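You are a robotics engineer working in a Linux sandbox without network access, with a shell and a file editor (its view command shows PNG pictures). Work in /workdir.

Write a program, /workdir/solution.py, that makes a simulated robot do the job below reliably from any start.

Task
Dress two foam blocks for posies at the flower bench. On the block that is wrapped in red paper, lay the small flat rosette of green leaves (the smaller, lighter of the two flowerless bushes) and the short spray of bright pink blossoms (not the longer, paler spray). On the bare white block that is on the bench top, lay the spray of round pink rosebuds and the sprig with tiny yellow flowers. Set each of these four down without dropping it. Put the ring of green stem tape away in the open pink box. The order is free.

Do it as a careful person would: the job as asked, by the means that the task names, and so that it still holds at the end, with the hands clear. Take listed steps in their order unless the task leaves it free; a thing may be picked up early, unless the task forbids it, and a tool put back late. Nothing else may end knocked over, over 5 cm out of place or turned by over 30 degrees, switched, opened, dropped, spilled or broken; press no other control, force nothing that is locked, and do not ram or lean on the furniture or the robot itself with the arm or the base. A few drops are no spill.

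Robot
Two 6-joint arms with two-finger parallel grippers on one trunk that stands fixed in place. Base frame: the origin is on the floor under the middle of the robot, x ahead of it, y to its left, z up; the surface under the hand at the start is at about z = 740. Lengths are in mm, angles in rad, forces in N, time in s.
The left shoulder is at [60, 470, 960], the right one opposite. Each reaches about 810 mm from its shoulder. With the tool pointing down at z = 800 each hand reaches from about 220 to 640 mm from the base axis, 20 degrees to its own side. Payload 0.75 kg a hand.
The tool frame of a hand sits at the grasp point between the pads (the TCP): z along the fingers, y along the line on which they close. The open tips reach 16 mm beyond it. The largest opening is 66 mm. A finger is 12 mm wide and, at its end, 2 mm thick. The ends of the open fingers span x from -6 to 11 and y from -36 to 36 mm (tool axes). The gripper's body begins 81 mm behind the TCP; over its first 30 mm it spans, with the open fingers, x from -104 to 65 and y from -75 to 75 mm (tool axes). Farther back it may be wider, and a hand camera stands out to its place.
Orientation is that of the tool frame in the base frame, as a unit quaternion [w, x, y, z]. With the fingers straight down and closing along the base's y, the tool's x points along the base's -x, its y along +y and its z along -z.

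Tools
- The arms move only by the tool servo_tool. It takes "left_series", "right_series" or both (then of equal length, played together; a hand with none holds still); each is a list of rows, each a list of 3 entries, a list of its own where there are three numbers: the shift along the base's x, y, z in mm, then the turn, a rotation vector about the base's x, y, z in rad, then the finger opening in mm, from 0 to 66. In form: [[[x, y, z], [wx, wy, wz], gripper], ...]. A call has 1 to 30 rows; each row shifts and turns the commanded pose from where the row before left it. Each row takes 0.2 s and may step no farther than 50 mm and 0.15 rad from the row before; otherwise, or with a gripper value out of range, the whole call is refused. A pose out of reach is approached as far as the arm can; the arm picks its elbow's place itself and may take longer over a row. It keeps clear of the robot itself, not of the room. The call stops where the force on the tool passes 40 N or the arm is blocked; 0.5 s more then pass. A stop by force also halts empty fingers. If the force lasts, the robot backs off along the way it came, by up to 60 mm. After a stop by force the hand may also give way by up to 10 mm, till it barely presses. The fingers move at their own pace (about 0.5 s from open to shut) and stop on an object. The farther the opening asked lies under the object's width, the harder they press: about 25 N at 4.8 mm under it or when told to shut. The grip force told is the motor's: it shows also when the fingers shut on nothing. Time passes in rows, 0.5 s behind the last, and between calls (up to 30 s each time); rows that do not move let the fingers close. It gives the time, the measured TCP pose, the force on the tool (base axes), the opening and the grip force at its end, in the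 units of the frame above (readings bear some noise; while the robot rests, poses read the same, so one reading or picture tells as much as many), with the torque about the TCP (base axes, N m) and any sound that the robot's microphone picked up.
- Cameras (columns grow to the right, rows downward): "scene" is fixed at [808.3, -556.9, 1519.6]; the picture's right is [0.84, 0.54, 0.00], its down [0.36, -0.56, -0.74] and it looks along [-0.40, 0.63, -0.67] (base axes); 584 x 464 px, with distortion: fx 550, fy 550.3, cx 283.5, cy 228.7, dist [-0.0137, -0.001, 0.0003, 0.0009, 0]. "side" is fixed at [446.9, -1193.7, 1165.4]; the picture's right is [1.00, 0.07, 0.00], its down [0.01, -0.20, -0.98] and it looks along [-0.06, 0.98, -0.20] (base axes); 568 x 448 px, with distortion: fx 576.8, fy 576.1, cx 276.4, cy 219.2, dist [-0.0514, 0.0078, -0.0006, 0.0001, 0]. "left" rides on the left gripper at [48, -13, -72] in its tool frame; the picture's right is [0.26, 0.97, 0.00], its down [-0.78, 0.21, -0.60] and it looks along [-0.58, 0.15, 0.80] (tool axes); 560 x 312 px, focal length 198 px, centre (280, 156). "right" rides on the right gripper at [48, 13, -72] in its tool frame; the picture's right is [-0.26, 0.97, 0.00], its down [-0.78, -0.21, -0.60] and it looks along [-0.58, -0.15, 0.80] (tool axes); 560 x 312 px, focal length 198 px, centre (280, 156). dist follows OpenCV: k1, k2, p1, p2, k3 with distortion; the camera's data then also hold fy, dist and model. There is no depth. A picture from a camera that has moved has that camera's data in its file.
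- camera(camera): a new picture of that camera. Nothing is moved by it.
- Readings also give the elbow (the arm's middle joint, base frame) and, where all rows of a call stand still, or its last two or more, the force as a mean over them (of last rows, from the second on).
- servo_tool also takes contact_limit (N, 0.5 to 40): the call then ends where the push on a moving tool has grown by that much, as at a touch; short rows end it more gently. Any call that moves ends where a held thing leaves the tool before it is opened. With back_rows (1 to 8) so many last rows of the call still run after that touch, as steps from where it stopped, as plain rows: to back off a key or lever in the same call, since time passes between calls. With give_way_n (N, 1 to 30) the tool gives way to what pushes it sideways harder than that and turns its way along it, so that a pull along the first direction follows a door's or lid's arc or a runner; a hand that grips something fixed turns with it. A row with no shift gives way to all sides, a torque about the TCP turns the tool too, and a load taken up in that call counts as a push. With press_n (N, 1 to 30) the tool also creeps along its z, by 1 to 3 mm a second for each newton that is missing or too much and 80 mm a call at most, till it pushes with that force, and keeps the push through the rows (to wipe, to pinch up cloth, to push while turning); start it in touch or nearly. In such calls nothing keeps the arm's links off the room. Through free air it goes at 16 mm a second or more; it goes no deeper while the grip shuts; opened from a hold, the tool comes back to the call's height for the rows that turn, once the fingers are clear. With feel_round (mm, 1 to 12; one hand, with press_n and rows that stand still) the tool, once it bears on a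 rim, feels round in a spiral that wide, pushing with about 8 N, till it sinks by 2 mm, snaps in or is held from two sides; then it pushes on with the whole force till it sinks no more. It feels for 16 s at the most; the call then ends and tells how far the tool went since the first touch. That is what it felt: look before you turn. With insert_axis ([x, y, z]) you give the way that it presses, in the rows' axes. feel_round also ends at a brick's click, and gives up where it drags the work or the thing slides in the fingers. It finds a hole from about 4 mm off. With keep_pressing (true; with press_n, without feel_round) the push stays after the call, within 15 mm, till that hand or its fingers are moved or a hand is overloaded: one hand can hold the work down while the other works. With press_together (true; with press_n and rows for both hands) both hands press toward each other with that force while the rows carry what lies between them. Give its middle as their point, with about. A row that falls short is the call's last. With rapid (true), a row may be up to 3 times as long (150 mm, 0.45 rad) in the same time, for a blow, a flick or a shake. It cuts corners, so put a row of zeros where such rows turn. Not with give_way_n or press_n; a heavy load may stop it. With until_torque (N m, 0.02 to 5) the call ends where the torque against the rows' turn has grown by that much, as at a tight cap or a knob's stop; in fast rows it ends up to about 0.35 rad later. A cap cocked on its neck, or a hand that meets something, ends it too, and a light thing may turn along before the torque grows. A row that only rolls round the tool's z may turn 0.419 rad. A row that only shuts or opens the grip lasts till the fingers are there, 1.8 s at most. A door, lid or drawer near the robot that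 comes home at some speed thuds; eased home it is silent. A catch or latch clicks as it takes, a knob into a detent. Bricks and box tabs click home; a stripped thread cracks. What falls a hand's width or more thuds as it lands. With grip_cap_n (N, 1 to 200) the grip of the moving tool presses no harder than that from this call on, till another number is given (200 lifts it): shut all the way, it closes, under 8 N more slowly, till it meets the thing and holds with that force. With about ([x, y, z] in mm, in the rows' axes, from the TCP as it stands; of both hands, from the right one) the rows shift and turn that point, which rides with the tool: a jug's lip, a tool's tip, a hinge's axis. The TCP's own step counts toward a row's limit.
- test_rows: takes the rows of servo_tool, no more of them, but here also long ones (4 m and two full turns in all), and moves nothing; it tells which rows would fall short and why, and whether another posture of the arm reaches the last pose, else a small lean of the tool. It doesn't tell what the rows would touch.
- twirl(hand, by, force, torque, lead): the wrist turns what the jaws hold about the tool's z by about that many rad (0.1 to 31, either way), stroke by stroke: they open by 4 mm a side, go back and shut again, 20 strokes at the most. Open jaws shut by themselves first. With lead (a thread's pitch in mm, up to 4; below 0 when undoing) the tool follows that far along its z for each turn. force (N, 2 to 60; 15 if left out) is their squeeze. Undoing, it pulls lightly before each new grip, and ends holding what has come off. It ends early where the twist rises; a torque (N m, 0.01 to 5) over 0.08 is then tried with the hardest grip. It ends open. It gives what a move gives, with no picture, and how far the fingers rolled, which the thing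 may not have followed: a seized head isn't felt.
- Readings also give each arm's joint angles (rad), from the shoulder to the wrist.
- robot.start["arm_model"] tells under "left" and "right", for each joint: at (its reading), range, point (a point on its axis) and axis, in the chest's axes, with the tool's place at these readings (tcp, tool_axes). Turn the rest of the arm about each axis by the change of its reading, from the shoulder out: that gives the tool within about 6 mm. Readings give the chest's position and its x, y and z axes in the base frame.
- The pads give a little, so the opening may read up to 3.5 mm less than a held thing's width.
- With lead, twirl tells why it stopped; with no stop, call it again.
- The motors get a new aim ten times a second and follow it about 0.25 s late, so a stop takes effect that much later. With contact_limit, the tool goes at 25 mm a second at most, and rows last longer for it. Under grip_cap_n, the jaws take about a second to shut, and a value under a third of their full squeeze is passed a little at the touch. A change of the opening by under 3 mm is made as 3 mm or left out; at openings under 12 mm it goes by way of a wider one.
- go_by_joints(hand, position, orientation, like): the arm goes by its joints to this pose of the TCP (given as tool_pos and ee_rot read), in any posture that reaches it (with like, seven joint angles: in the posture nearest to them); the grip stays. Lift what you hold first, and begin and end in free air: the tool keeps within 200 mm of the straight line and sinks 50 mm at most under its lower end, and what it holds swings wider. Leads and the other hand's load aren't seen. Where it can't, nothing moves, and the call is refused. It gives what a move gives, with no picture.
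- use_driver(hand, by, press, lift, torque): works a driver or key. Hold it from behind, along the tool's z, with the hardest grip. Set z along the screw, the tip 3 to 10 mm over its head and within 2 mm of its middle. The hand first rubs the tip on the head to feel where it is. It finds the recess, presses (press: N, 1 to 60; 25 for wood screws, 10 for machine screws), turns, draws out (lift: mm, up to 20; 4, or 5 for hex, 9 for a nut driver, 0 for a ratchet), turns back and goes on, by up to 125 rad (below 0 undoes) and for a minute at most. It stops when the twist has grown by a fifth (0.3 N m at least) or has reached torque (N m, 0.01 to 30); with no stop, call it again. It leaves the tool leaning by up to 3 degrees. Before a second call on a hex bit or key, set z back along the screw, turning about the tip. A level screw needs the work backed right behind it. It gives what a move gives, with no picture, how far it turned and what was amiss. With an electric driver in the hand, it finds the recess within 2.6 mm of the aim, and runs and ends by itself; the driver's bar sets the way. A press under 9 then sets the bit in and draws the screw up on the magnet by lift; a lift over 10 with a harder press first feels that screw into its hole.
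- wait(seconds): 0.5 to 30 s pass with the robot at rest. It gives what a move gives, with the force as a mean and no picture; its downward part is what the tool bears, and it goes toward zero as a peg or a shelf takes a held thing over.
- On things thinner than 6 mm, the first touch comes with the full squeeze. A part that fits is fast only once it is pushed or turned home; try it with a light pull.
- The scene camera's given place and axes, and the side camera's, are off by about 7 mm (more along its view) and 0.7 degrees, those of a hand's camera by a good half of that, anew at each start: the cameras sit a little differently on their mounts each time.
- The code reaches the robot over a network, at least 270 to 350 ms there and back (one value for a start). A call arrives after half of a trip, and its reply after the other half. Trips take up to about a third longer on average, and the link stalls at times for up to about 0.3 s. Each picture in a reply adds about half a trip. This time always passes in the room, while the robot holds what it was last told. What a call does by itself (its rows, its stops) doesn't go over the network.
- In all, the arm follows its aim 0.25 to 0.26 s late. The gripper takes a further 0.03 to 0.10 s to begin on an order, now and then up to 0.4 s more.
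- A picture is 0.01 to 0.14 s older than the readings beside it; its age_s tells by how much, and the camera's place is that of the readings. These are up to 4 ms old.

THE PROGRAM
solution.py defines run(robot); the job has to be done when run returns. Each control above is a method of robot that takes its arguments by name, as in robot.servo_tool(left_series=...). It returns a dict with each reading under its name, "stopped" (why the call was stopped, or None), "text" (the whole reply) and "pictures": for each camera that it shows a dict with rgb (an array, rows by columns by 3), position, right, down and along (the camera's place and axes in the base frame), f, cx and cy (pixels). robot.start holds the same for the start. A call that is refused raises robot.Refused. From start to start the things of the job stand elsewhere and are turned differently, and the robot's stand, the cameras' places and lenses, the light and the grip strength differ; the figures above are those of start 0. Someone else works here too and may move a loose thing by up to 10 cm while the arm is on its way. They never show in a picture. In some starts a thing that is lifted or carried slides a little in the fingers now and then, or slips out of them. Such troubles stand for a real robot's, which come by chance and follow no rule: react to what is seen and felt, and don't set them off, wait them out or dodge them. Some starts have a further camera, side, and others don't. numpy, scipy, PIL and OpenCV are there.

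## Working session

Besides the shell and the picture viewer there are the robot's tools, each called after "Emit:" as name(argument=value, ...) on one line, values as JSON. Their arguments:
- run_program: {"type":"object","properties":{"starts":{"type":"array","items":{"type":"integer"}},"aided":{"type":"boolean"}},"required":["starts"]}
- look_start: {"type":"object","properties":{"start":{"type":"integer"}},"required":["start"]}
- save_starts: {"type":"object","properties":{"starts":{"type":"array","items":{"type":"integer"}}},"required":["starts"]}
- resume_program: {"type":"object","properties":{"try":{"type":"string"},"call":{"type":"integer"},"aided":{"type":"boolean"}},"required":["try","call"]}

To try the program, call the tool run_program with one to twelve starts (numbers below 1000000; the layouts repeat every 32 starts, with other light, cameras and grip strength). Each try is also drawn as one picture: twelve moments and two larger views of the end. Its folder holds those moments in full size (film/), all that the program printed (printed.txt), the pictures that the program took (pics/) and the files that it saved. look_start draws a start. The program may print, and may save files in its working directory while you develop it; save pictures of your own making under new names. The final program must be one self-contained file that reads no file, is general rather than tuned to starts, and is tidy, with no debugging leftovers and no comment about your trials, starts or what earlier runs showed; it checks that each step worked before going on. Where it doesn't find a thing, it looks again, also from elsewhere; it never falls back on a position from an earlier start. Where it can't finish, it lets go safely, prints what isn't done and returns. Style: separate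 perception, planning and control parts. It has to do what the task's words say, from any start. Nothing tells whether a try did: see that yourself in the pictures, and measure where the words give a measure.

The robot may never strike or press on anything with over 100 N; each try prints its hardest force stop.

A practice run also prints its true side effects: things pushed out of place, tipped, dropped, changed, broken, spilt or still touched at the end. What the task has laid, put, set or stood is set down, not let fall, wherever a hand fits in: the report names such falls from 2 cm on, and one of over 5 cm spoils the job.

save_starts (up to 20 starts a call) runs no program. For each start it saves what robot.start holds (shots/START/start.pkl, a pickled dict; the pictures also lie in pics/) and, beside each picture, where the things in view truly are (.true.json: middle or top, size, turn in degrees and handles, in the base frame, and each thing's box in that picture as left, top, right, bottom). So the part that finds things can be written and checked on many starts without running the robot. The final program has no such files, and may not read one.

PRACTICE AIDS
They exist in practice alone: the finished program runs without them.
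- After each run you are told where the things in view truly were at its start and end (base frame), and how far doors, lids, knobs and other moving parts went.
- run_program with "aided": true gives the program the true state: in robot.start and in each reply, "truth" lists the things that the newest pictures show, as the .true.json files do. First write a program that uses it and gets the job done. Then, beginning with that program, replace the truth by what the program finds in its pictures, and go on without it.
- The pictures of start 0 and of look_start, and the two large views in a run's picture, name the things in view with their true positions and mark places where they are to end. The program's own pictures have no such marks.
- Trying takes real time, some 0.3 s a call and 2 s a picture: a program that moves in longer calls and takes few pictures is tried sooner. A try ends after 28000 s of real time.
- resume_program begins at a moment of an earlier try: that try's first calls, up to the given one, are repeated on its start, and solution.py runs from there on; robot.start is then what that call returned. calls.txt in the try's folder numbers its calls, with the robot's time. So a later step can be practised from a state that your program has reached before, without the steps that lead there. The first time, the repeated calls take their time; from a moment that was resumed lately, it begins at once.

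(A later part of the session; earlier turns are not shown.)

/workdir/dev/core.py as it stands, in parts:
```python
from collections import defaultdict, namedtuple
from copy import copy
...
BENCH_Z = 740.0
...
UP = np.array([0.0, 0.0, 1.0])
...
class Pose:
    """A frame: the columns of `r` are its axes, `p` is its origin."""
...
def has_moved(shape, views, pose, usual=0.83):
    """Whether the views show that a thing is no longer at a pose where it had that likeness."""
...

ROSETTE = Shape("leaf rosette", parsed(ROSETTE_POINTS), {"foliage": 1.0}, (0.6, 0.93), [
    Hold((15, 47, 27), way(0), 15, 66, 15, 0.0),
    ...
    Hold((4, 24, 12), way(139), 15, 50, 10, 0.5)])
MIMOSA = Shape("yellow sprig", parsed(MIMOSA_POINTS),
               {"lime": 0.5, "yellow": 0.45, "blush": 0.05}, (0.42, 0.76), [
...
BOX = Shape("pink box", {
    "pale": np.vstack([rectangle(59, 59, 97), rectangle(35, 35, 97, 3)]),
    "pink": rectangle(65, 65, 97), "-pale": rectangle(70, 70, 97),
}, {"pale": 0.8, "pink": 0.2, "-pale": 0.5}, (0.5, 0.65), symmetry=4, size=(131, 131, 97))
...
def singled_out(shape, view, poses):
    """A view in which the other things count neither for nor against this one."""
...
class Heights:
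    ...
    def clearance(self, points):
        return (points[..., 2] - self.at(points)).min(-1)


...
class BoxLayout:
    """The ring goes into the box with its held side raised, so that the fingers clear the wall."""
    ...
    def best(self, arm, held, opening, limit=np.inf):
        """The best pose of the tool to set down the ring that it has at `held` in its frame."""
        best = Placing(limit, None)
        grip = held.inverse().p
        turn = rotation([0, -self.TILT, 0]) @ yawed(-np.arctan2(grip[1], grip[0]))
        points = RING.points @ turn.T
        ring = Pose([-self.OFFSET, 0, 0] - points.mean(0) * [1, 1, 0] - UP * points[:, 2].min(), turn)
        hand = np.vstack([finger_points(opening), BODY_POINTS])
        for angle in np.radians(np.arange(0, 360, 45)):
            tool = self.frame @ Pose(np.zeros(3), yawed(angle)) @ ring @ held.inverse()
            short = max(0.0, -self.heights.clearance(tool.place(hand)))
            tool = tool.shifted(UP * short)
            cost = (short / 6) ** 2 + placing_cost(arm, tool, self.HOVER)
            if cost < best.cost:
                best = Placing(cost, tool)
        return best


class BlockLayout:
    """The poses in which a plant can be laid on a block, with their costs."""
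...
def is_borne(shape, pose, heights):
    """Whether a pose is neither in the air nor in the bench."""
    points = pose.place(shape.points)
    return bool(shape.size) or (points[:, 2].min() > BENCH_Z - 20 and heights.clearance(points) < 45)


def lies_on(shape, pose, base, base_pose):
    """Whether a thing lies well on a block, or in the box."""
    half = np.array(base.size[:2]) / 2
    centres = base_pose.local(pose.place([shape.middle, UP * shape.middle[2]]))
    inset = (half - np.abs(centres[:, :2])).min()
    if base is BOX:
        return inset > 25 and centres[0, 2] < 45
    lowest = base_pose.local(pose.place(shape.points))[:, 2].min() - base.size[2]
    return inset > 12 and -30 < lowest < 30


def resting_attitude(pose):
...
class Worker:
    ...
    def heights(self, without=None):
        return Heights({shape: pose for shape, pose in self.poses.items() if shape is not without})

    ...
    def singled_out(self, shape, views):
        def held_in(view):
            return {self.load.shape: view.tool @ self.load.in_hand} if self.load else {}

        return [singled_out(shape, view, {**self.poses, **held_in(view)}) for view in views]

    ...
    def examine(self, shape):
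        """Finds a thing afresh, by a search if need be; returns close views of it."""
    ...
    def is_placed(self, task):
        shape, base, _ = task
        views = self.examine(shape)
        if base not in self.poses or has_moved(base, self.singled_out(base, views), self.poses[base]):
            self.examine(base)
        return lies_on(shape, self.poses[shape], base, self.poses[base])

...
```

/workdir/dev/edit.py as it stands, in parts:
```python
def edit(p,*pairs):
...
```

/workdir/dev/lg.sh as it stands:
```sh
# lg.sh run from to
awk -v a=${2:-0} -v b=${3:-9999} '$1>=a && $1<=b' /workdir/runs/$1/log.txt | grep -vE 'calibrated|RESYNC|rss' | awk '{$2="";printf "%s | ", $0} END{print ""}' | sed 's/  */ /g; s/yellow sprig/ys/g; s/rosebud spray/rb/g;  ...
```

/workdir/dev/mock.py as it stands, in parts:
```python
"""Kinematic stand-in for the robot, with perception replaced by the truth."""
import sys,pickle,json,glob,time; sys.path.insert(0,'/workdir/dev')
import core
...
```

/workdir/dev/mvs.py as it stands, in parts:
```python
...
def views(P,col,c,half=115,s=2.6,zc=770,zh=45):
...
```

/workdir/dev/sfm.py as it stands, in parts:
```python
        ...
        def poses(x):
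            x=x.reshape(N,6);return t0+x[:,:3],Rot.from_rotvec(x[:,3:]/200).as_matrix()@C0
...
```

Emit:
run_program(starts=[64,65,66,67,68,69,82,83], aided=true)

```text
start 64: the program ran to its end; ended at 454 s after 201 calls; force stops 0; side effects: none; picture: runs/022_start64/film.png
truly, at the start (base frame, mm): light leafy bush middle [251.0, 204.0, 766.0], turned -178.0 degrees; wrapped foam block middle [309.0, 29.0, 761.0], turned -107.0 degrees; rosebud spray middle [397.0, 442.0, 758.0], turned 163.0 degrees; foam block middle [390.0, 190.0, 763.0], turned -90.0 degrees; mimosa sprig middle [539.0, 18.0, 760.0], turned -94.0 degrees; bright blossom spray middle [685.0, 219.0, 766.0], turned -90.0 degrees; green stem tape middle [229.0, -212.0, 746.0], turned -84.0 degrees; gift box middle [370.0, -270.0, 788.0], turned -90.0 degrees; black paper offcut middle [557.0, -147.0, 744.0], its own corners [[483.0, -90.0, 756.0], [500.0, -205.0, 751.0], [625.0, -229.0, 741.0], [619.0, -65.0, 740.0]], 100% lying open; short maroon offcut middle [586.0, -159.0, 742.0], its own corners [[545.0, -131.0, 742.0], [530.0, -206.0, 748.0], [641.0, -234.0, 741.0], [628.0, -65.0, 740.0]], 100% lying open; gold wrapping sheet middle [537.0, -323.0, 747.0], its own corners [[449.0, -251.0, 750.0], [465.0, -412.0, 740.0], [624.0, -398.0, 740.0], [610.0, -234.0, 740.0]], 100% lying open
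truly, at the end (base frame, mm): light leafy bush middle [346.0, 49.0, 815.0], turned -176.0 degrees; wrapped foam block middle [309.0, 29.0, 761.0], turned -107.0 degrees; rosebud spray middle [404.0, 190.0, 819.0], turned 26.0 degrees; foam block middle [388.0, 193.0, 763.0], turned -90.0 degrees; mimosa sprig middle [360.0, 222.0, 802.0], turned -35.0 degrees; bright blossom spray middle [289.0, 41.0, 807.0], turned -79.0 degrees; green stem tape middle [363.0, -283.0, 750.0], turned -126.0 degrees; gift box middle [370.0, -270.0, 788.0], turned -90.0 degrees; gold wrapping sheet middle [537.0, -323.0, 747.0], its own corners [[449.0, -251.0, 750.0], [465.0, -412.0, 740.0], [624.0, -398.0, 740.0], [610.0, -234.0, 740.0]], 100% lying open; small grey offcut middle [590.0, -393.0, 747.0], its own corners [[567.0, -328.0, 754.0], [571.0, -396.0, 745.0], [612.0, -504.0, 741.0], [610.0, -343.0, 753.0]], 100% lying open; long grey sheet middle [658.0, -408.0, 744.0], its own corners [[504.0, -302.0, 753.0], [476.0, -449.0, 740.0], [812.0, -514.0, 738.0], [840.0, -366.0, 747.0]], 100% lying open; gold-edged maroon offcut middle [679.0, -352.0, 749.0], its own corners [[529.0, -213.0, 748.0], [505.0, -380.0, 747.0], [844.0, -446.0, 742.0], [837.0, -369.0, 751.0]], 100% lying open; square maroon offcut middle [656.0, -295.0, 750.0], its own corners [[647.0, -221.0, 741.0], [582.0, -274.0, 750.0], [665.0, -384.0, 751.0], [731.0, -301.0, 752.0]], 100% lying open

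start 65: the program ran to its end; ended at 421 s after 198 calls; force stops 0; side effects: none; picture: runs/022_start65/film.png
truly, at the start (base frame, mm): light leafy bush middle [287.0, 261.0, 766.0], turned -178.0 degrees; wrapped foam block middle [356.0, 84.0, 761.0], turned 103.0 degrees; rosebud spray middle [407.0, 479.0, 756.0], turned 11.0 degrees; foam block middle [445.0, 262.0, 763.0], turned 9.0 degrees; mimosa sprig middle [590.0, 68.0, 759.0], turned -91.0 degrees; bright blossom spray middle [735.0, 269.0, 766.0], turned -90.0 degrees; green stem tape middle [282.0, -152.0, 746.0], turned 166.0 degrees; gift box middle [335.0, -311.0, 788.0], turned -108.0 degrees; black paper offcut middle [607.0, -97.0, 744.0], its own corners [[533.0, -40.0, 756.0], [550.0, -155.0, 751.0], [675.0, -179.0, 741.0], [669.0, -15.0, 740.0]], 100% lying open; short maroon offcut middle [636.0, -109.0, 742.0], its own corners [[595.0, -81.0, 742.0], [580.0, -156.0, 748.0], [691.0, -184.0, 741.0], [678.0, -15.0, 740.0]], 100% lying open; gold wrapping sheet middle [587.0, -273.0, 747.0], its own corners [[499.0, -201.0, 750.0], [515.0, -362.0, 740.0], [674.0, -348.0, 740.0], [660.0, -184.0, 740.0]], 100% lying open
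truly, at the end (base frame, mm): light leafy bush middle [401.0, 118.0, 812.0], turned -140.0 degrees; wrapped foam block middle [352.0, 84.0, 761.0], turned 104.0 degrees; rosebud spray middle [421.0, 231.0, 798.0], turned 143.0 degrees; foam block middle [445.0, 262.0, 763.0], turned 9.0 degrees; mimosa sprig middle [459.0, 286.0, 802.0], turned -129.0 degrees; bright blossom spray middle [338.0, 81.0, 806.0], turned -49.0 degrees; green stem tape middle [332.0, -321.0, 750.0], turned -165.0 degrees; gift box middle [335.0, -311.0, 788.0], turned -108.0 degrees; gold wrapping sheet middle [587.0, -273.0, 747.0], its own corners [[499.0, -201.0, 750.0], [515.0, -362.0, 740.0], [674.0, -348.0, 740.0], [660.0, -184.0, 740.0]], 100% lying open; small grey offcut middle [640.0, -343.0, 747.0], its own corners [[617.0, -278.0, 754.0], [621.0, -346.0, 745.0], [662.0, -454.0, 741.0], [660.0, -293.0, 753.0]], 100% lying open

start 66: the program ran to its end; ended at 439 s after 200 calls; force stops 0; side effects: none; picture: runs/022_start66/film.png
truly, at the start (base frame, mm): light leafy bush middle [277.0, 283.0, 766.0], turned -90.0 degrees; wrapped foam block middle [350.0, 64.0, 761.0], turned -45.0 degrees; rosebud spray middle [365.0, 496.0, 756.0], turned -82.0 degrees; foam block middle [442.0, 276.0, 763.0], turned 169.0 degrees; mimosa sprig middle [590.0, 68.0, 759.0], turned -91.0 degrees; bright blossom spray middle [735.0, 269.0, 766.0], turned -90.0 degrees; green stem tape middle [340.0, -118.0, 746.0], turned 103.0 degrees; gift box middle [317.0, -289.0, 788.0], turned 38.0 degrees; black paper offcut middle [607.0, -97.0, 744.0], its own corners [[533.0, -40.0, 756.0], [550.0, -155.0, 751.0], [675.0, -179.0, 741.0], [669.0, -15.0,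 740.0]], 100% lying open
truly, at the end (base frame, mm): light leafy bush middle [335.0, 28.0, 807.0], turned 66.0 degrees; wrapped foam block middle [348.0, 67.0, 761.0], turned -45.0 degrees; rosebud spray middle [464.0, 282.0, 800.0], turned -94.0 degrees; foam block middle [442.0, 276.0, 763.0], turned 169.0 degrees; mimosa sprig middle [414.0, 263.0, 802.0], turned 40.0 degrees; bright blossom spray middle [359.0, 79.0, 806.0], turned 163.0 degrees; green stem tape middle [318.0, -287.0, 750.0], turned 96.0 degrees; gift box middle [317.0, -289.0, 788.0], turned 38.0 degrees; gold wrapping sheet middle [587.0, -273.0, 747.0], its own corners [[499.0, -201.0, 750.0], [515.0, -362.0, 740.0], [674.0, -348.0, 740.0], [660.0, -184.0, 740.0]], 100% lying open; small grey offcut middle [640.0, -343.0, 747.0], its own corners [[617.0, -278.0, 754.0], [621.0, -346.0, 745.0], [662.0, -454.0, 741.0], [660.0, -293.0, 753.0]], 100% lying open

start 67: the program ran to its end; ended at 556 s after 234 calls; force stops 0; side effects: none; picture: runs/022_start67/film.png
truly, at the start (base frame, mm): light leafy bush middle [277.0, 283.0, 766.0], turned -90.0 degrees; wrapped foam block middle [410.0, 47.0, 761.0], turned 127.0 degrees; rosebud spray middle [442.0, 476.0, 759.0], turned 133.0 degrees; foam block middle [445.0, 239.0, 763.0], turned -8.0 degrees; mimosa sprig middle [590.0, 68.0, 760.0], turned -92.0 degrees; bright blossom spray middle [735.0, 269.0, 766.0], turned -90.0 degrees; green stem tape middle [276.0, -128.0, 746.0], turned 87.0 degrees; gift box middle [402.0, -340.0, 788.0], turned -13.0 degrees; black paper offcut middle [607.0, -97.0, 744.0], its own corners [[533.0, -40.0, 756.0], [550.0, -155.0, 751.0], [675.0, -179.0, 741.0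], [669.0, -15.0, 740.0]], 100% lying open; short maroon offcut middle [636.0, -109.0, 742.0], its own corners [[595.0, -81.0, 742.0], [580.0, -156.0, 748.0], [691.0, -184.0, 741.0], [678.0, -15.0, 740.0]], 100% lying open; gold wrapping sheet middle [587.0, -273.0, 747.0], its own corners [[499.0, -201.0, 750.0], [515.0, -362.0, 740.0], [674.0, -348.0, 740.0], [660.0, -184.0, 740.0]], 100% lying open
truly, at the end (base frame, mm): light leafy bush middle [391.0, 20.0, 807.0], turned 59.0 degrees; wrapped foam block middle [410.0, 47.0, 761.0], turned 127.0 degrees; rosebud spray middle [476.0, 246.0, 802.0], turned -88.0 degrees; foam block middle [445.0, 239.0, 763.0], turned -8.0 degrees; mimosa sprig middle [413.0, 231.0, 802.0], turned 51.0 degrees; bright blossom spray middle [413.0, 73.0, 818.0], turned 158.0 degrees; green stem tape middle [398.0, -343.0, 750.0], turned -64.0 degrees; gift box middle [401.0, -340.0, 788.0], turned -12.0 degrees; gold wrapping sheet middle [587.0, -273.0, 747.0], its own corners [[499.0, -201.0, 750.0], [515.0, -362.0, 740.0], [674.0, -348.0, 740.0], [660.0, -184.0, 740.0]], 100% lying open; small grey offcut middle [640.0, -343.0, 747.0], its own corners [[617.0, -278.0, 754.0], [621.0, -346.0, 745.0], [662.0, -454.0, 741.0], [660.0, -293.0, 753.0]], 100% lying open
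Setback: the rosebud spray slipped from the fingers.

start 68: the program ran to its end; ended at 430 s after 195 calls; force stops 0; side effects: none; picture: runs/022_start68/film.png
truly, at the start (base frame, mm): light leafy bush middle [277.0, 283.0, 766.0], turned -90.0 degrees; wrapped foam block middle [422.0, -1.0, 761.0], turned -165.0 degrees; rosebud spray middle [362.0, 506.0, 756.0], turned -134.0 degrees; foam block middle [445.0, 229.0, 763.0], turned 86.0 degrees; mimosa sprig middle [590.0, 68.0, 759.0], turned -91.0 degrees; bright blossom spray middle [735.0, 269.0, 766.0], turned -90.0 degrees; green stem tape middle [282.0, -262.0, 746.0], turned -3.0 degrees; gift box middle [413.0, -254.0, 788.0], turned -1.0 degrees; black paper offcut middle [607.0, -97.0, 744.0], its own corners [[533.0, -40.0, 756.0], [550.0, -155.0, 751.0], [675.0, -179.0, 741.0], [669.0, -15.0, 740.0]], 100% lying open; short maroon offcut middle [636.0, -109.0, 742.0], its own corners [[595.0, -81.0, 742.0], [580.0, -156.0, 748.0], [691.0, -184.0, 741.0], [678.0, -15.0, 740.0]], 100% lying open; gold wrapping sheet middle [587.0, -273.0, 747.0], its own corners [[499.0, -201.0, 750.0], [515.0, -362.0, 740.0], [674.0, -348.0, 740.0], [660.0, -184.0, 740.0]], 100% lying open
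truly, at the end (base frame, mm): light leafy bush middle [456.0, -21.0, 807.0], turned 174.0 degrees; wrapped foam block middle [421.0, 0.0, 761.0], turned -165.0 degrees; rosebud spray middle [447.0, 202.0, 799.0], turned -174.0 degrees; foam block middle [445.0, 229.0, 763.0], turned 86.0 degrees; mimosa sprig middle [422.0, 256.0, 802.0], turned -38.0 degrees; bright blossom spray middle [417.0, 19.0, 807.0], turned -136.0 degrees; green stem tape middle [400.0, -252.0, 750.0], turned 169.0 degrees; gift box middle [413.0, -254.0, 788.0], turned -1.0 degrees; gold wrapping sheet middle [587.0, -273.0, 747.0], its own corners [[499.0, -201.0, 750.0], [515.0, -362.0, 740.0], [674.0, -348.0, 740.0], [660.0, -184.0, 740.0]], 100% lying open; strip of tape middle [196.0, 706.0, 740.0], its own corners [[166.0, 709.0, 740.0], [167.0, 697.0, 740.0], [227.0, 703.0, 740.0], [226.0, 715.0, 740.0]], 100% lying open; small grey offcut middle [640.0, -343.0, 747.0], its own corners [[617.0, -278.0, 754.0], [621.0, -346.0, 745.0], [662.0, -454.0, 741.0], [660.0, -293.0, 753.0]], 100% lying open
truly, parts that move: ribbon drawer slides from 0 (shut) to 300 (open) mm: 0 at the start, 0 to 0 on the way, 0 at the end

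start 69: the program ran to its end; ended at 510 s after 219 calls; force stops 0; side effects: none; picture: runs/022_start69/film.png
truly, at the start (base frame, mm): light leafy bush middle [277.0, 283.0, 766.0], turned -90.0 degrees; wrapped foam block middle [339.0, 75.0, 761.0], turned -178.0 degrees; rosebud spray middle [450.0, 535.0, 756.0], turned 5.0 degrees; foam block middle [439.0, 261.0, 763.0], turned 88.0 degrees; mimosa sprig middle [590.0, 68.0, 759.0], turned -91.0 degrees; bright blossom spray middle [735.0, 270.0, 766.0], turned -90.0 degrees; green stem tape middle [303.0, -160.0, 746.0], turned 129.0 degrees; gift box middle [381.0, -342.0, 788.0], turned -158.0 degrees
truly, at the end (base frame, mm): light leafy bush middle [353.0, 48.0, 808.0], turned 97.0 degrees; wrapped foam block middle [337.0, 79.0, 761.0], turned -179.0 degrees; rosebud spray middle [455.0, 274.0, 808.0], turned 39.0 degrees; foam block middle [439.0, 261.0, 763.0], turned 89.0 degrees; mimosa sprig middle [404.0, 281.0, 802.0], turned -43.0 degrees; bright blossom spray middle [340.0, 101.0, 807.0], turned -158.0 degrees; green stem tape middle [369.0, -346.0, 750.0], turned -12.0 degrees; gift box middle [381.0, -342.0, 788.0], turned -158.0 degrees; gold wrapping sheet middle [587.0, -273.0, 747.0], its own corners [[499.0, -201.0, 750.0], [515.0, -362.0, 740.0], [674.0, -348.0, 740.0], [660.0, -184.0, 740.0]], 100% lying open; small grey offcut middle [640.0, -343.0, 747.0], its own corners [[617.0, -278.0, 754.0], [622.0, -346.0, 745.0], [662.0, -454.0, 741.0], [660.0, -293.0, 753.0]], 100% lying open

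start 82: the program ran to its end; ended at 490 s after 217 calls; force stops 0; side effects: none; picture: runs/022_start82/film.png
truly, at the start (base frame, mm): light leafy bush middle [277.0, 283.0, 766.0], turned -90.0 degrees; wrapped foam block middle [301.0, 56.0, 761.0], turned 87.0 degrees; rosebud spray middle [401.0, 487.0, 756.0], turned 176.0 degrees; foam block middle [448.0, 239.0, 763.0], turned 89.0 degrees; mimosa sprig middle [590.0, 68.0, 759.0], turned -91.0 degrees; bright blossom spray middle [735.0, 269.0, 766.0], turned -90.0 degrees; green stem tape middle [353.0, -88.0, 746.0], turned 2.0 degrees; gift box middle [408.0, -232.0, 788.0], turned -8.0 degrees; black paper offcut middle [607.0, -97.0, 744.0], its own corners [[533.0, -40.0, 756.0], [550.0, -155.0, 751.0], [675.0, -179.0, 741.0], [669.0, -15.0, 740.0]], 100% lying open; short maroon offcut middle [636.0, -109.0, 742.0], its own corners [[595.0, -81.0, 742.0], [580.0, -156.0, 748.0], [691.0, -184.0, 741.0], [678.0, -15.0, 740.0]], 100% lying open; tool drawer middle [375.0, -98.0, 617.0], slid to 0.0 (shut 0.0, open 300.0); gold wrapping sheet middle [587.0, -273.0, 747.0], its own corners [[499.0, -201.0, 750.0], [515.0, -362.0, 740.0], [674.0, -348.0, 740.0], [660.0, -184.0, 740.0]], 100% lying open
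truly, at the end (base frame, mm): light leafy bush middle [337.0, 76.0, 808.0], turned -175.0 degrees; wrapped foam block middle [301.0, 56.0, 761.0], turned 88.0 degrees; rosebud spray middle [476.0, 252.0, 802.0], turned 37.0 degrees; foam block middle [448.0, 239.0, 763.0], turned 89.0 degrees; mimosa sprig middle [424.0, 267.0, 802.0], turned -43.0 degrees; bright blossom spray middle [286.0, 61.0, 807.0], turned -68.0 degrees; green stem tape middle [402.0, -240.0, 750.0], turned 27.0 degrees; gift box middle [408.0, -232.0, 788.0], turned -8.0 degrees; ribbon drawer middle [375.0, 445.0, 617.0], slid to 0.0 (shut 0.0, open 300.0); gold wrapping sheet middle [587.0, -273.0, 747.0], its own corners [[499.0, -201.0, 750.0], [515.0, -362.0, 740.0], [674.0, -348.0, 740.0], [660.0, -184.0, 740.0]], 100% lying open; small grey offcut middle [640.0, -343.0, 747.0], its own corners [[617.0, -278.0, 754.0], [621.0, -346.0, 745.0], [662.0, -454.0, 741.0], [660.0, -293.0, 753.0]], 100% lying open; strip of tape middle [194.0, 732.0, 740.0], its own corners [[164.0, 737.0, 740.0], [164.0, 725.0, 740.0], [224.0, 726.0, 740.0], [224.0, 738.0, 740.0]], 100% lying open
truly, parts that move: tool drawer slides from 0 (shut) to 300 (open) mm: 0 at the start, 0 to 0 on the way, 0 at the end; ribbon drawer slides from 0 (shut) to 300 (open) mm: 0 at the start, 0 to 0 on the way, 0 at the end

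start 83: the program ran to its end; ended at 420 s after 195 calls; force stops 0; side effects: none; picture: runs/022_start83/film.png
truly, at the start (base frame, mm): light leafy bush middle [303.0, 222.0, 766.0], turned -177.0 degrees; wrapped foam block middle [394.0, 52.0, 761.0], turned -103.0 degrees; rosebud spray middle [393.0, 543.0, 756.0], turned -124.0 degrees; foam block middle [447.0, 295.0, 763.0], turned 91.0 degrees; mimosa sprig middle [590.0, 68.0, 759.0], turned -91.0 degrees; bright blossom spray middle [735.0, 270.0, 766.0], turned -90.0 degrees; green stem tape middle [366.0, -123.0, 746.0], turned 112.0 degrees; gift box middle [388.0, -303.0, 788.0], turned -164.0 degrees; black paper offcut middle [607.0, -97.0, 744.0], its own corners [[533.0, -40.0, 756.0], [550.0, -154.0, 751.0], [675.0, -178.0, 741.0], [669.0, -15.0, 740.0]], 100% lying open; short maroon offcut middle [636.0, -109.0, 742.0], its own corners [[595.0, -81.0, 742.0], [580.0, -156.0, 748.0], [691.0, -184.0, 741.0], [678.0, -15.0, 740.0]], 100% lying open; gold wrapping sheet middle [587.0, -273.0, 747.0], its own corners [[499.0, -201.0, 750.0], [515.0, -362.0, 740.0], [674.0, -348.0, 740.0], [660.0, -184.0, 740.0]], 100% lying open
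truly, at the end (base frame, mm): light leafy bush middle [431.0, 69.0, 816.0], turned -172.0 degrees; wrapped foam block middle [394.0, 53.0, 761.0], turned -104.0 degrees; rosebud spray middle [460.0, 305.0, 810.0], turned 43.0 degrees; foam block middle [446.0, 295.0, 763.0], turned 91.0 degrees; mimosa sprig middle [413.0, 314.0, 802.0], turned -40.0 degrees; bright blossom spray middle [372.0, 65.0, 807.0], turned -75.0 degrees; green stem tape middle [380.0, -313.0, 750.0], turned -158.0 degrees; gift box middle [388.0, -303.0, 788.0], turned -164.0 degrees; gold wrapping sheet middle [587.0, -273.0, 747.0], its own corners [[499.0, -201.0, 750.0], [515.0, -362.0, 740.0], [674.0, -348.0, 740.0], [660.0, -184.0, 740.0]], 100% lying open; small grey offcut middle [640.0, -343.0, 747.0], its own corners [[617.0, -278.0, 754.0], [622.0, -346.0, 745.0], [662.0, -454.0, 741.0], [660.0, -293.0, 753.0]], 100% lying open
```

```bash
cd /workdir; for s in 64 65 66 67 68 69 82 83; do echo "== $s"; grep -E 'grasp|~|STOP|THUD|!|LOST|moved|approach|let go|PLACED' runs/022_start$s/log.txt | awk '/PLACED/{k=$4; if(seen[k]++ && $6=="True")next} {print}' | grep -vE 'tape|~' | cut -d' ' -f1- | awk '{$2="";printf "%s | ", $0} END{print ""}' | sed 's/  */ /g; s/yellow sprig/ys/g; s/rosebud spray/rb/g; s/blossom spray/bs/g; s/leaf rosette/lr/g; s/hold[-0-9,]* c/c/g; s/slack[0-9.]* //g; s/PLACED/P/g; s/ True//g'; done | cut -c1-1300
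```

```text
== 64
34 let go gap7.6 368,-280,763,-126,14 plan -4,-3,14 y-48 | 63 grasp bs c0.5 lean18 side-30 | 81 let go gap9.7 292,35,809,-79,12 plan 7,-15,40 y120 | 89 P bs est -3,-16,41 y117 t2 true -6,-19,46 t8 | 93 grasp lr c0.0 lean0 side47 | 116 let go gap46.2 348,46,818,-177,17 plan -25,37,42 y108 | 124 P lr est -23,29,50 y109 t13 true -31,28,53 t14 | 128 grasp ys c0.8 lean19 side-46 | 145 let go gap9.7 369,211,806,-35,28 plan 16,19,46 y-36 | 153 P ys est 23,22,44 y-33 t6 true -25,-26,39 t28 | 157 grasp rb c1.3 lean13 side68 | 176 let go gap28.6 409,177,842,16,59 plan -6,-31,52 y-84 | 184 P rb est 5,-14,61 y-76 t28 true 3,16,56 t53 | 
== 65
31 let go gap7.8 337,-320,761,-164,14 plan -3,-4,15 y-51 | 60 grasp bs c0.9 lean25 side-24 | 78 let go gap9.7 341,78,813,-47,14 plan -6,15,42 y-60 | 86 P bs est -1,14,40 y-62 t3 true 2,15,45 t8 | 90 grasp lr c0.0 lean0 side-47 | 107 let go gap45.6 386,110,822,-145,25 plan 15,-39,39 y-72 | 115 P lr est 17,-46,47 y-66 t15 true 21,-56,51 t16 | 119 grasp ys c1.2 lean27 side-38 | 138 let go gap7.8 460,282,806,-117,24 plan 15,18,44 y-36 | 146 P ys est 8,22,43 y-37 t8 true 12,19,39 t23 | 150 grasp rb c0.5 lean0 side20 | 173 let go gap9.2 427,230,811,154,45 plan -21,-20,53 y132 | 181 P rb est -25,-22,43 y123 t3 true -29,-27,35 t22 | 
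== 66
31 let go gap7.9 324,-284,761,96,14 plan 2,-2,13 y-56 | 60 grasp bs c0.9 lean25 side-23 | 78 let go gap9.4 357,73,810,164,16 plan -5,14,42 y-60 | 86 P bs est -7,18,43 y-62 t1 true -1,18,46 t8 | 90 grasp lr c0.0 lean0 side48 | 108 approach -1,-3,4 z 841 F 1,-2,4 | 111 let go gap45.4 338,25,802,65,4 plan 21,-34,39 y-71 | 119 P lr est 14,-34,49 y-71 t2 true 18,-37,46 t4 | 123 grasp ys c1.2 lean25 side41 | 140 approach 1,-1,6 z 853 F 4,-1,6 | 142 let go gap9.4 418,257,805,41,27 plan 15,21,45 y-36 | 150 P ys est 17,19,44 y-37 t6 true 24,18,39 t23 | 154 grasp rb c0.8 lean0 side-65 | 175 let go gap28.1 466,276,803,-99,26 plan -21,-4,49 y84 | 183 P rb est -19,-9,47 y86 t2 true -20,-10,37 t24 | 
== 67
31 let go gap7.4 405,-342,762,-64,14 plan -5,-4,14 y117 | 60 grasp bs c1.1 lean25 side-22 | 76 approach -1,-1,7 z 871 F -9,6,-1 | 78 let go gap9.9 424,62,812,156,12 plan 4,-15,41 y120 | 86 P bs est 7,-14,39 y119 t2 true 7,-18,46 t8 | 90 grasp lr c0.5 lean18 side53 | 110 let go gap45.8 396,16,813,57,11 plan -18,36,40 y108 | 118 P lr est -11,35,41 y110 t0 true -10,31,46 t3 | 122 grasp ys c1.4 lean27 side-38 | 139 let go gap8.6 419,227,809,49,29 plan 15,20,44 y-36 | 147 P ys est 23,10,41 y-33 t7 true -27,-15,39 t28 | 151 grasp rb c1.0 lean18 side-68 | 164 LOST rb | 165 ! check_hold the rb slipped from the fingers | 165 ! lay the rb slipped from the fingers | 191 grasp rb c1.5 lean18 side-69 | 209 let go gap29.4 478,244,805,-90,25 plan -29,-5,50 y84 | 217 P rb est -28,-10,44 y89 t4 true 30,11,39 t23 | 
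== 68
22 SHORT right hand out of reach, approached as far as the arm can: row 2 (row 2: the arm would meet the robot's body; short by 5.0 mm and 0.0 rad) | 22 approach 2,2,5 z 764 F 0,-0,6 | 32 let go gap7.4 403,-249,761,169,14 plan -5,1,15 y171 | 61 grasp bs c1.0 lean25 side-24 | 79 let go gap8.8 419,15,809,-136,12 plan 4,-13,43 y120 | 87 P bs est 0,-17,43 y120 t4 true -1,-19,46 t8 | 91 grasp lr c3.4 lean25 side25 | 111 let go gap20.2 464,-27,806,177,0 plan -29,36,44 y168 | 119 P lr est -27,31,45 y155 t0 true -28,29,46 t3 | 123 grasp ys c1.3 lean27 side-38 | 141 let go gap9.9 426,252,806,-39,27 plan 16,20,44 y-36 | 149 P ys est 19,23,43 y-35 t7 true 25,25,39 t23 | 153 grasp rb c0.8 lean0 side65 | 170 let go gap28.8 450,204,805,-176,27 plan -20,-5,51 y84 | 178 P rb est -23,-0,53 y87 t9 true -27,-4,36 t20 | 
== 69
31 let go gap7.8 374,-344,762,-12,14 plan -3,-5,13 y-174 | 60 grasp bs c0.9 lean24 side-24 | 78 let go gap9.2 340,89,814,-150,17 plan 4,-13,41 y120 | 92 P bs est -0,-12,40 y111 t4 true -3,-17,46 t8 | 96 grasp lr c0.0 lean0 side47 | 118 let go gap45.8 361,44,820,97,21 plan -15,39,39 y96 | 126 P lr est -12,31,39 y94 t0 true -15,31,47 t7 | 146 grasp ys c1.3 lean27 side-39 | 163 approach 0,0,6 z 852 F 2,-1,7 | 165 let go gap9.9 413,277,808,-41,26 plan 14,20,46 y-36 | 173 P ys est 16,28,40 y-39 t5 true 17,33,39 t28 | 177 grasp rb c1.0 lean0 side-65 | 194 let go gap28.3 459,275,808,40,27 plan 13,-26,45 y-60 | 202 P rb est 12,-21,43 y-61 t9 true 13,-16,45 t34 | 
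== 82
31 let go gap7.0 404,-240,761,27,14 plan -3,-3,16 y23 | 60 grasp bs c0.9 lean25 side-22 | 79 let go gap9.4 285,53,812,-66,16 plan -5,14,42 y-60 | 87 P bs est 1,12,41 y-67 t2 true 2,15,46 t8 | 91 grasp lr c0.0 lean0 side48 | 115 let go gap46.5 340,75,813,-175,15 plan 19,-42,42 y-84 | 123 P lr est 19,-37,42 y-85 t3 true 21,-35,47 t7 | 127 grasp ys c1.2 lean27 side-39 | 146 let go gap9.4 426,260,805,-38,26 plan 15,21,43 y-36 | 154 P ys est 19,26,43 y-36 t5 true 23,29,39 t28 | 158 grasp rb c0.8 lean0 side64 | 180 let go gap28.0 466,249,811,41,32 plan 10,-25,49 y-60 | 194 P rb est 8,-32,44 y-63 t4 true 13,-28,39 t24 | 
== 83
31 let go gap7.5 385,-311,759,-159,12 plan -3,-4,14 y69 | 60 grasp bs c1.0 lean25 side-23 | 80 let go gap9.3 376,60,809,-74,11 plan 5,-14,41 y120 | 88 P bs est -3,-18,40 y120 t2 true -7,-22,46 t9 | 92 grasp lr c0.0 lean0 side-47 | 109 let go gap45.8 429,69,823,-174,22 plan -20,34,39 y108 | 117 P lr est -22,29,49 y109 t13 true -24,32,55 t12 | 121 grasp ys c1.2 lean27 side-38 | 138 let go gap9.3 425,311,806,-34,26 plan 14,21,44 y-36 | 146 P ys est 16,27,43 y-37 t4 true 19,31,39 t28 | 150 grasp rb c0.9 lean0 side66 | 170 let go gap26.4 464,304,808,42,27 plan 9,-26,50 y-60 | 178 P rb est 12,-17,54 y-59 t12 true 10,-14,47 t38 | 
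```

```bash
cd /workdir; sh dev/lg.sh 022_start67 100 125; grep '~ blossom' runs/022_start67/log.txt | tail -3; sh dev/lg.sh 022_start64 157 184;  sh dev/lg.sh 022_start69 80 146; sh dev/lg.sh 022_start82 180 220; ls runs/022_start64/film; python3 -c "
from PIL import Image
print(Image.open('runs/022_start64/film.png').size)"
```

```text
100 squeeze gap45.9 | 101 ~ leaf 277,283,766,-89,2 -> 271,286,797,-89,1 | 109 ~ red 410,47,761,127,0 -> 410,47,758,127,0 | 109 ~ blossom 420,63,806,156,8 -> 421,64,800,156,9 | 110 let go gap45.8 396,16,813,57,11 plan -18,36,40 y108 | 111 ~ leaf 396,16,813,57,11 -> 394,19,811,58,12 | 111 ~ blossom 420,66,799,157,9 -> 414,73,814,158,22 | 112 ~ leaf 394,19,811,58,12 -> 391,20,807,59,3 | 112 ~ blossom 414,73,814,158,22 -> 413,73,818,158,22 | 118 PLACED lr True est -11,35,41 y110 t0 true -10,31,46 t3 | 122 grasp ys hold10,55,33 c1.4 lean27 slack0.17 side-38 | 
109 t248   ~ blossom 420,63,806,156,8 -> 421,64,800,156,9
111 t251   ~ blossom 420,66,799,157,9 -> 414,73,814,158,22
112 t253   ~ blossom 414,73,814,158,22 -> 413,73,818,158,22
157 grasp rb hold-48,-51,20 c1.3 lean13 slack0.30 side68 | 168 ~ rosebud 397,442,758,163,34 -> 399,439,759,162,35 | 169 squeeze gap37.9 | 170 ~ rosebud 399,439,759,162,35 -> 390,440,786,162,35 | 176 ~ yellow 364,216,800,-37,28 -> 364,216,794,-36,28 | 176 let go gap28.6 409,177,842,16,59 plan -6,-31,52 y-84 | 177 ~ rosebud 409,177,842,16,59 -> 407,180,840,16,60 | 177 ~ yellow 364,216,794,-36,28 -> 362,220,793,-37,28 | 178 ~ rosebud 407,180,840,16,60 -> 404,190,819,26,53 | 178 ~ white 388,193,760,-90,0 -> 388,193,763,-90,0 | 178 ~ yellow 362,220,793,-37,28 -> 360,222,802,-35,28 | 184 PLACED rb True est 5,-14,61 y-76 t28 true 3,16,56 t53 | 
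80 ~ blossom 337,92,814,-151,21 -> 341,93,807,-157,8 | 86 id bs 2 L0.72 seen2.0 at 333,89,778 y-67 t1 true 341,93,807,-157,8 | 92 id bs 5 L0.71 seen5.0 at 334,88,779 y-67 t4 true 341,93,807,-157,8 | 92 PLACED bs True est -0,-12,40 y111 t4 true -3,-17,46 t8 | 96 grasp lr hold15,47,27 c0.0 lean0 slack0.26 side47 | 105 ~ leaf 277,283,766,-90,2 -> 277,279,766,-93,2 | 106 squeeze gap46.0 | 107 ~ leaf 277,280,766,-93,3 -> 271,284,796,-93,3 | 115 ~ blossom 341,93,807,-157,8 -> 340,96,807,-157,9 | 116 ~ blossom 340,96,807,-157,9 -> 340,101,807,-158,9 | 118 let go gap45.8 361,44,820,97,21 plan -15,39,39 y96 | 119 ~ leaf 361,44,820,97,21 -> 359,47,820,97,22 | 120 ~ leaf 359,47,820,97,22 -> 353,48,808,97,7 | 126 id lr 2 L0.96 seen2.0 at 347,45,779 y-85 t0 true 353,48,808,97,7 | 126 PLACED lr True est -12,31,39 y94 t0 true -15,31,47 t7 | 138 id white block 6 L0.71 seen3.6 at 432,260,740 y88 t0 true 439,261,763,88,0 | 146 grasp ys hold10,55,33 c1.3 lean27 slack0.20 side-39 | 
180 ~ yellow 421,265,802,-36,23 -> 418,265,802,-35,24 | 180 let go gap28.0 466,249,811,41,32 plan 10,-25,49 y-60 | 181 ~ rosebud 466,249,811,41,32 -> 471,252,798,34,25 | 181 ~ yellow 418,265,802,-35,24 -> 417,267,801,-40,26 | 182 ~ rosebud 471,252,798,34,25 -> 476,253,800,39,25 | 182 ~ yellow 417,267,801,-40,26 -> 424,267,802,-43,28 | 188 id rb 2 L0.71 seen1.9 at 482,260,785 y27 t4 true 476,252,802,37,24 | 194 id rb 5 L0.71 seen4.5 at 483,259,784 y27 t4 true 476,252,802,37,24 | 194 PLACED rb True est 8,-32,44 y-63 t4 true 13,-28,39 t24 | 198 id rb 2 L0.70 seen1.9 at 483,259,784 y27 t4 true 476,252,802,37,24 | 204 id rb 5 L0.69 seen4.4 at 483,259,784 y27 t4 true 476,252,802,37,24 | 204 PLACED rb True est 8,-32,44 y-63 t4 true 13,-28,39 t24 | 208 PLACED ys True est 23,20,43 y-38 t5 true 28,24,39 t28 | 212 PLACED lr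 True est 19,-37,43 y-85 t3 true 21,-35,47 t7 | 216 PLACED bs True est 1,13,41 y-66 t2 true 4,15,46 t8 | 
00_0s.png
01_32s.png
02_62s.png
03_81s.png
04_99s.png
05_130s.png
06_167s.png
07_224s.png
08_264s.png
09_315s.png
10_396s.png
11_454s.png
(1280, 1000)
```

View /workdir/runs/022_start64/film.png

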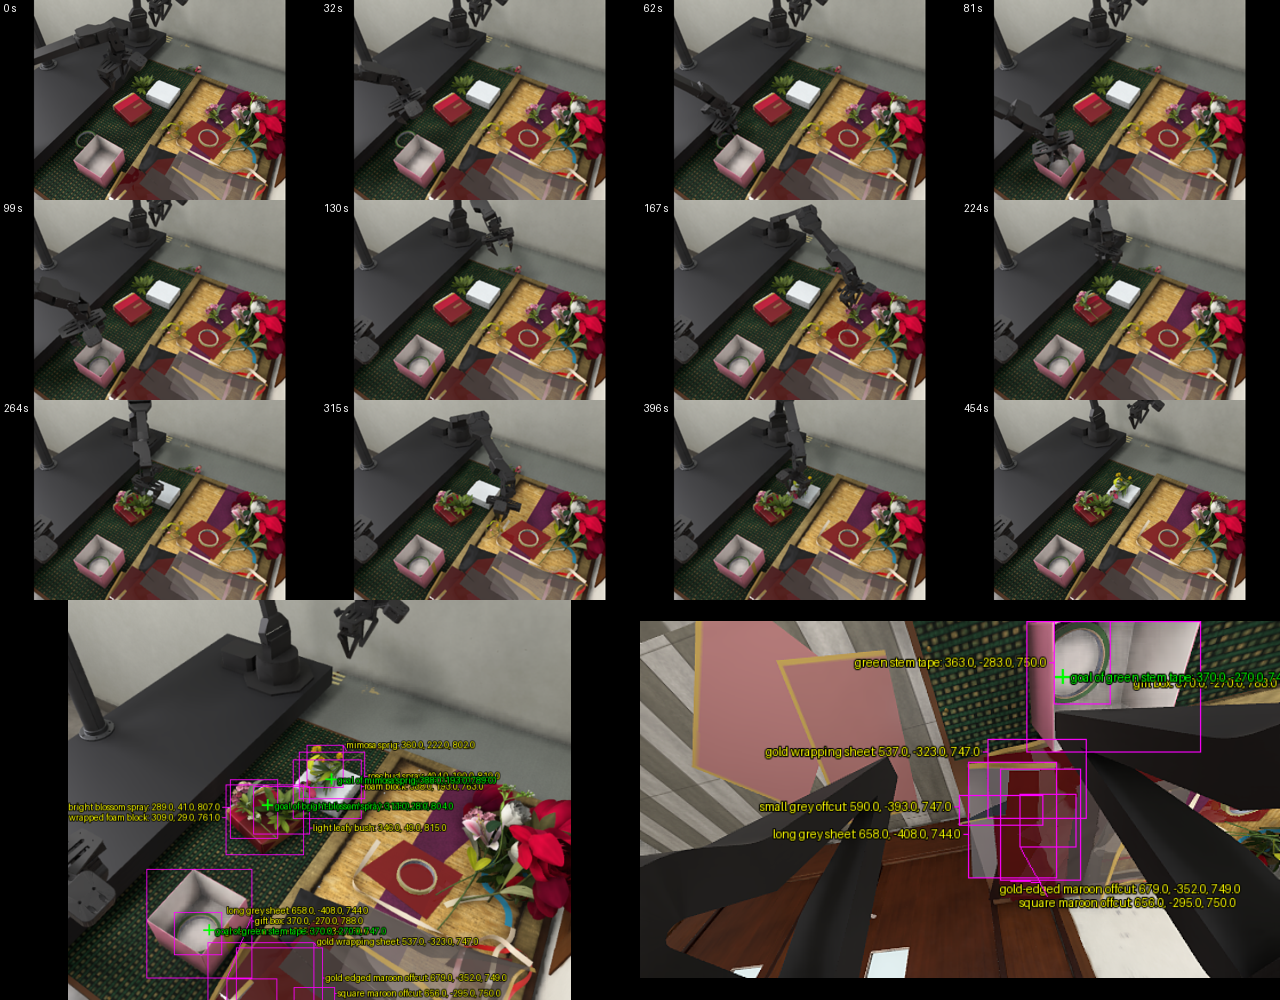

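```bash
cd /workdir; export OMP_NUM_THREADS=1; cat > /tmp/ed.py <<'E'
import sys; sys.path.insert(0,'/workdir/dev')
from edit import edit
edit('parts/p0_head.py',('from collections import defaultdict','''"""Dresses two foam blocks with two plants each, and puts the ring of stem tape in the pink box.

Each arm looks over its side of the bench with its hand camera, calibrates itself against the
bench top, and finds the things by fitting coloured point models to its views. It looks at a thing
again on the way to it, watches its grip, checks on the block or the box before it sets the thing
down, and looks at the result. What has slipped, been moved or not stayed is found and done again.
"""

from collections import defaultdict'''))
edit('parts/p5_plan.py',
('''        ring = Pose([-self.OFFSET, 0, 0] - points.mean(0) * [1, 1, 0] - UP * points[:, 2].min(), turn)
''','''        ring = Pose([-self.OFFSET, 0, 0] - np.r_[points[:, :2].mean(0), points[:, 2].min()], turn)
'''),
('''    return bool(shape.size) or (points[:, 2].min() > BENCH_Z - 20 and heights.clearance(points) < 45)
''','''    sunk, afloat = points[:, 2].min() < BENCH_Z - 20, heights.clearance(points) > 45
    return bool(shape.size) or not (sunk or afloat)
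'''))
edit('parts/p7_job.py',
('''        if base is BOX:
            return BoxLayout(self.poses[base], self.heights(shape))
        if follower in self.poses and lies_on(follower, self.poses[follower], base, self.poses[base]):
            follower = None
        return BlockLayout(shape, attitude, base, self.poses[base], self.heights(shape), follower)
''','''        base_pose, heights = self.poses[base], self.heights(shape)
        if base is BOX:
            return BoxLayout(base_pose, heights)
        if follower in self.poses and lies_on(follower, self.poses[follower], base, base_pose):
            follower = None
        return BlockLayout(shape, attitude, base, base_pose, heights, follower)
'''),
('''        views = self.examine(shape)
        if base not in self.poses or has_moved(base, self.singled_out(base, views), self.poses[base]):
''','''        views = self.singled_out(base, self.examine(shape))
        if base not in self.poses or has_moved(base, views, self.poses[base]):
'''))
E
python3 /tmp/ed.py; sh dev/mk.sh; awk 'length>100{print FILENAME": "FNR}' dev/core.py; python3 dev/mock.py 0; cp dev/core.py solution.py; wc solution.py; cp -r parts dev/parts_v023
```

```text
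0 206 t394 cpu22 -5,15,55 25,-35,55 15,-20,60 -35,10,73 []
 1618  8505 75206 solution.py
```

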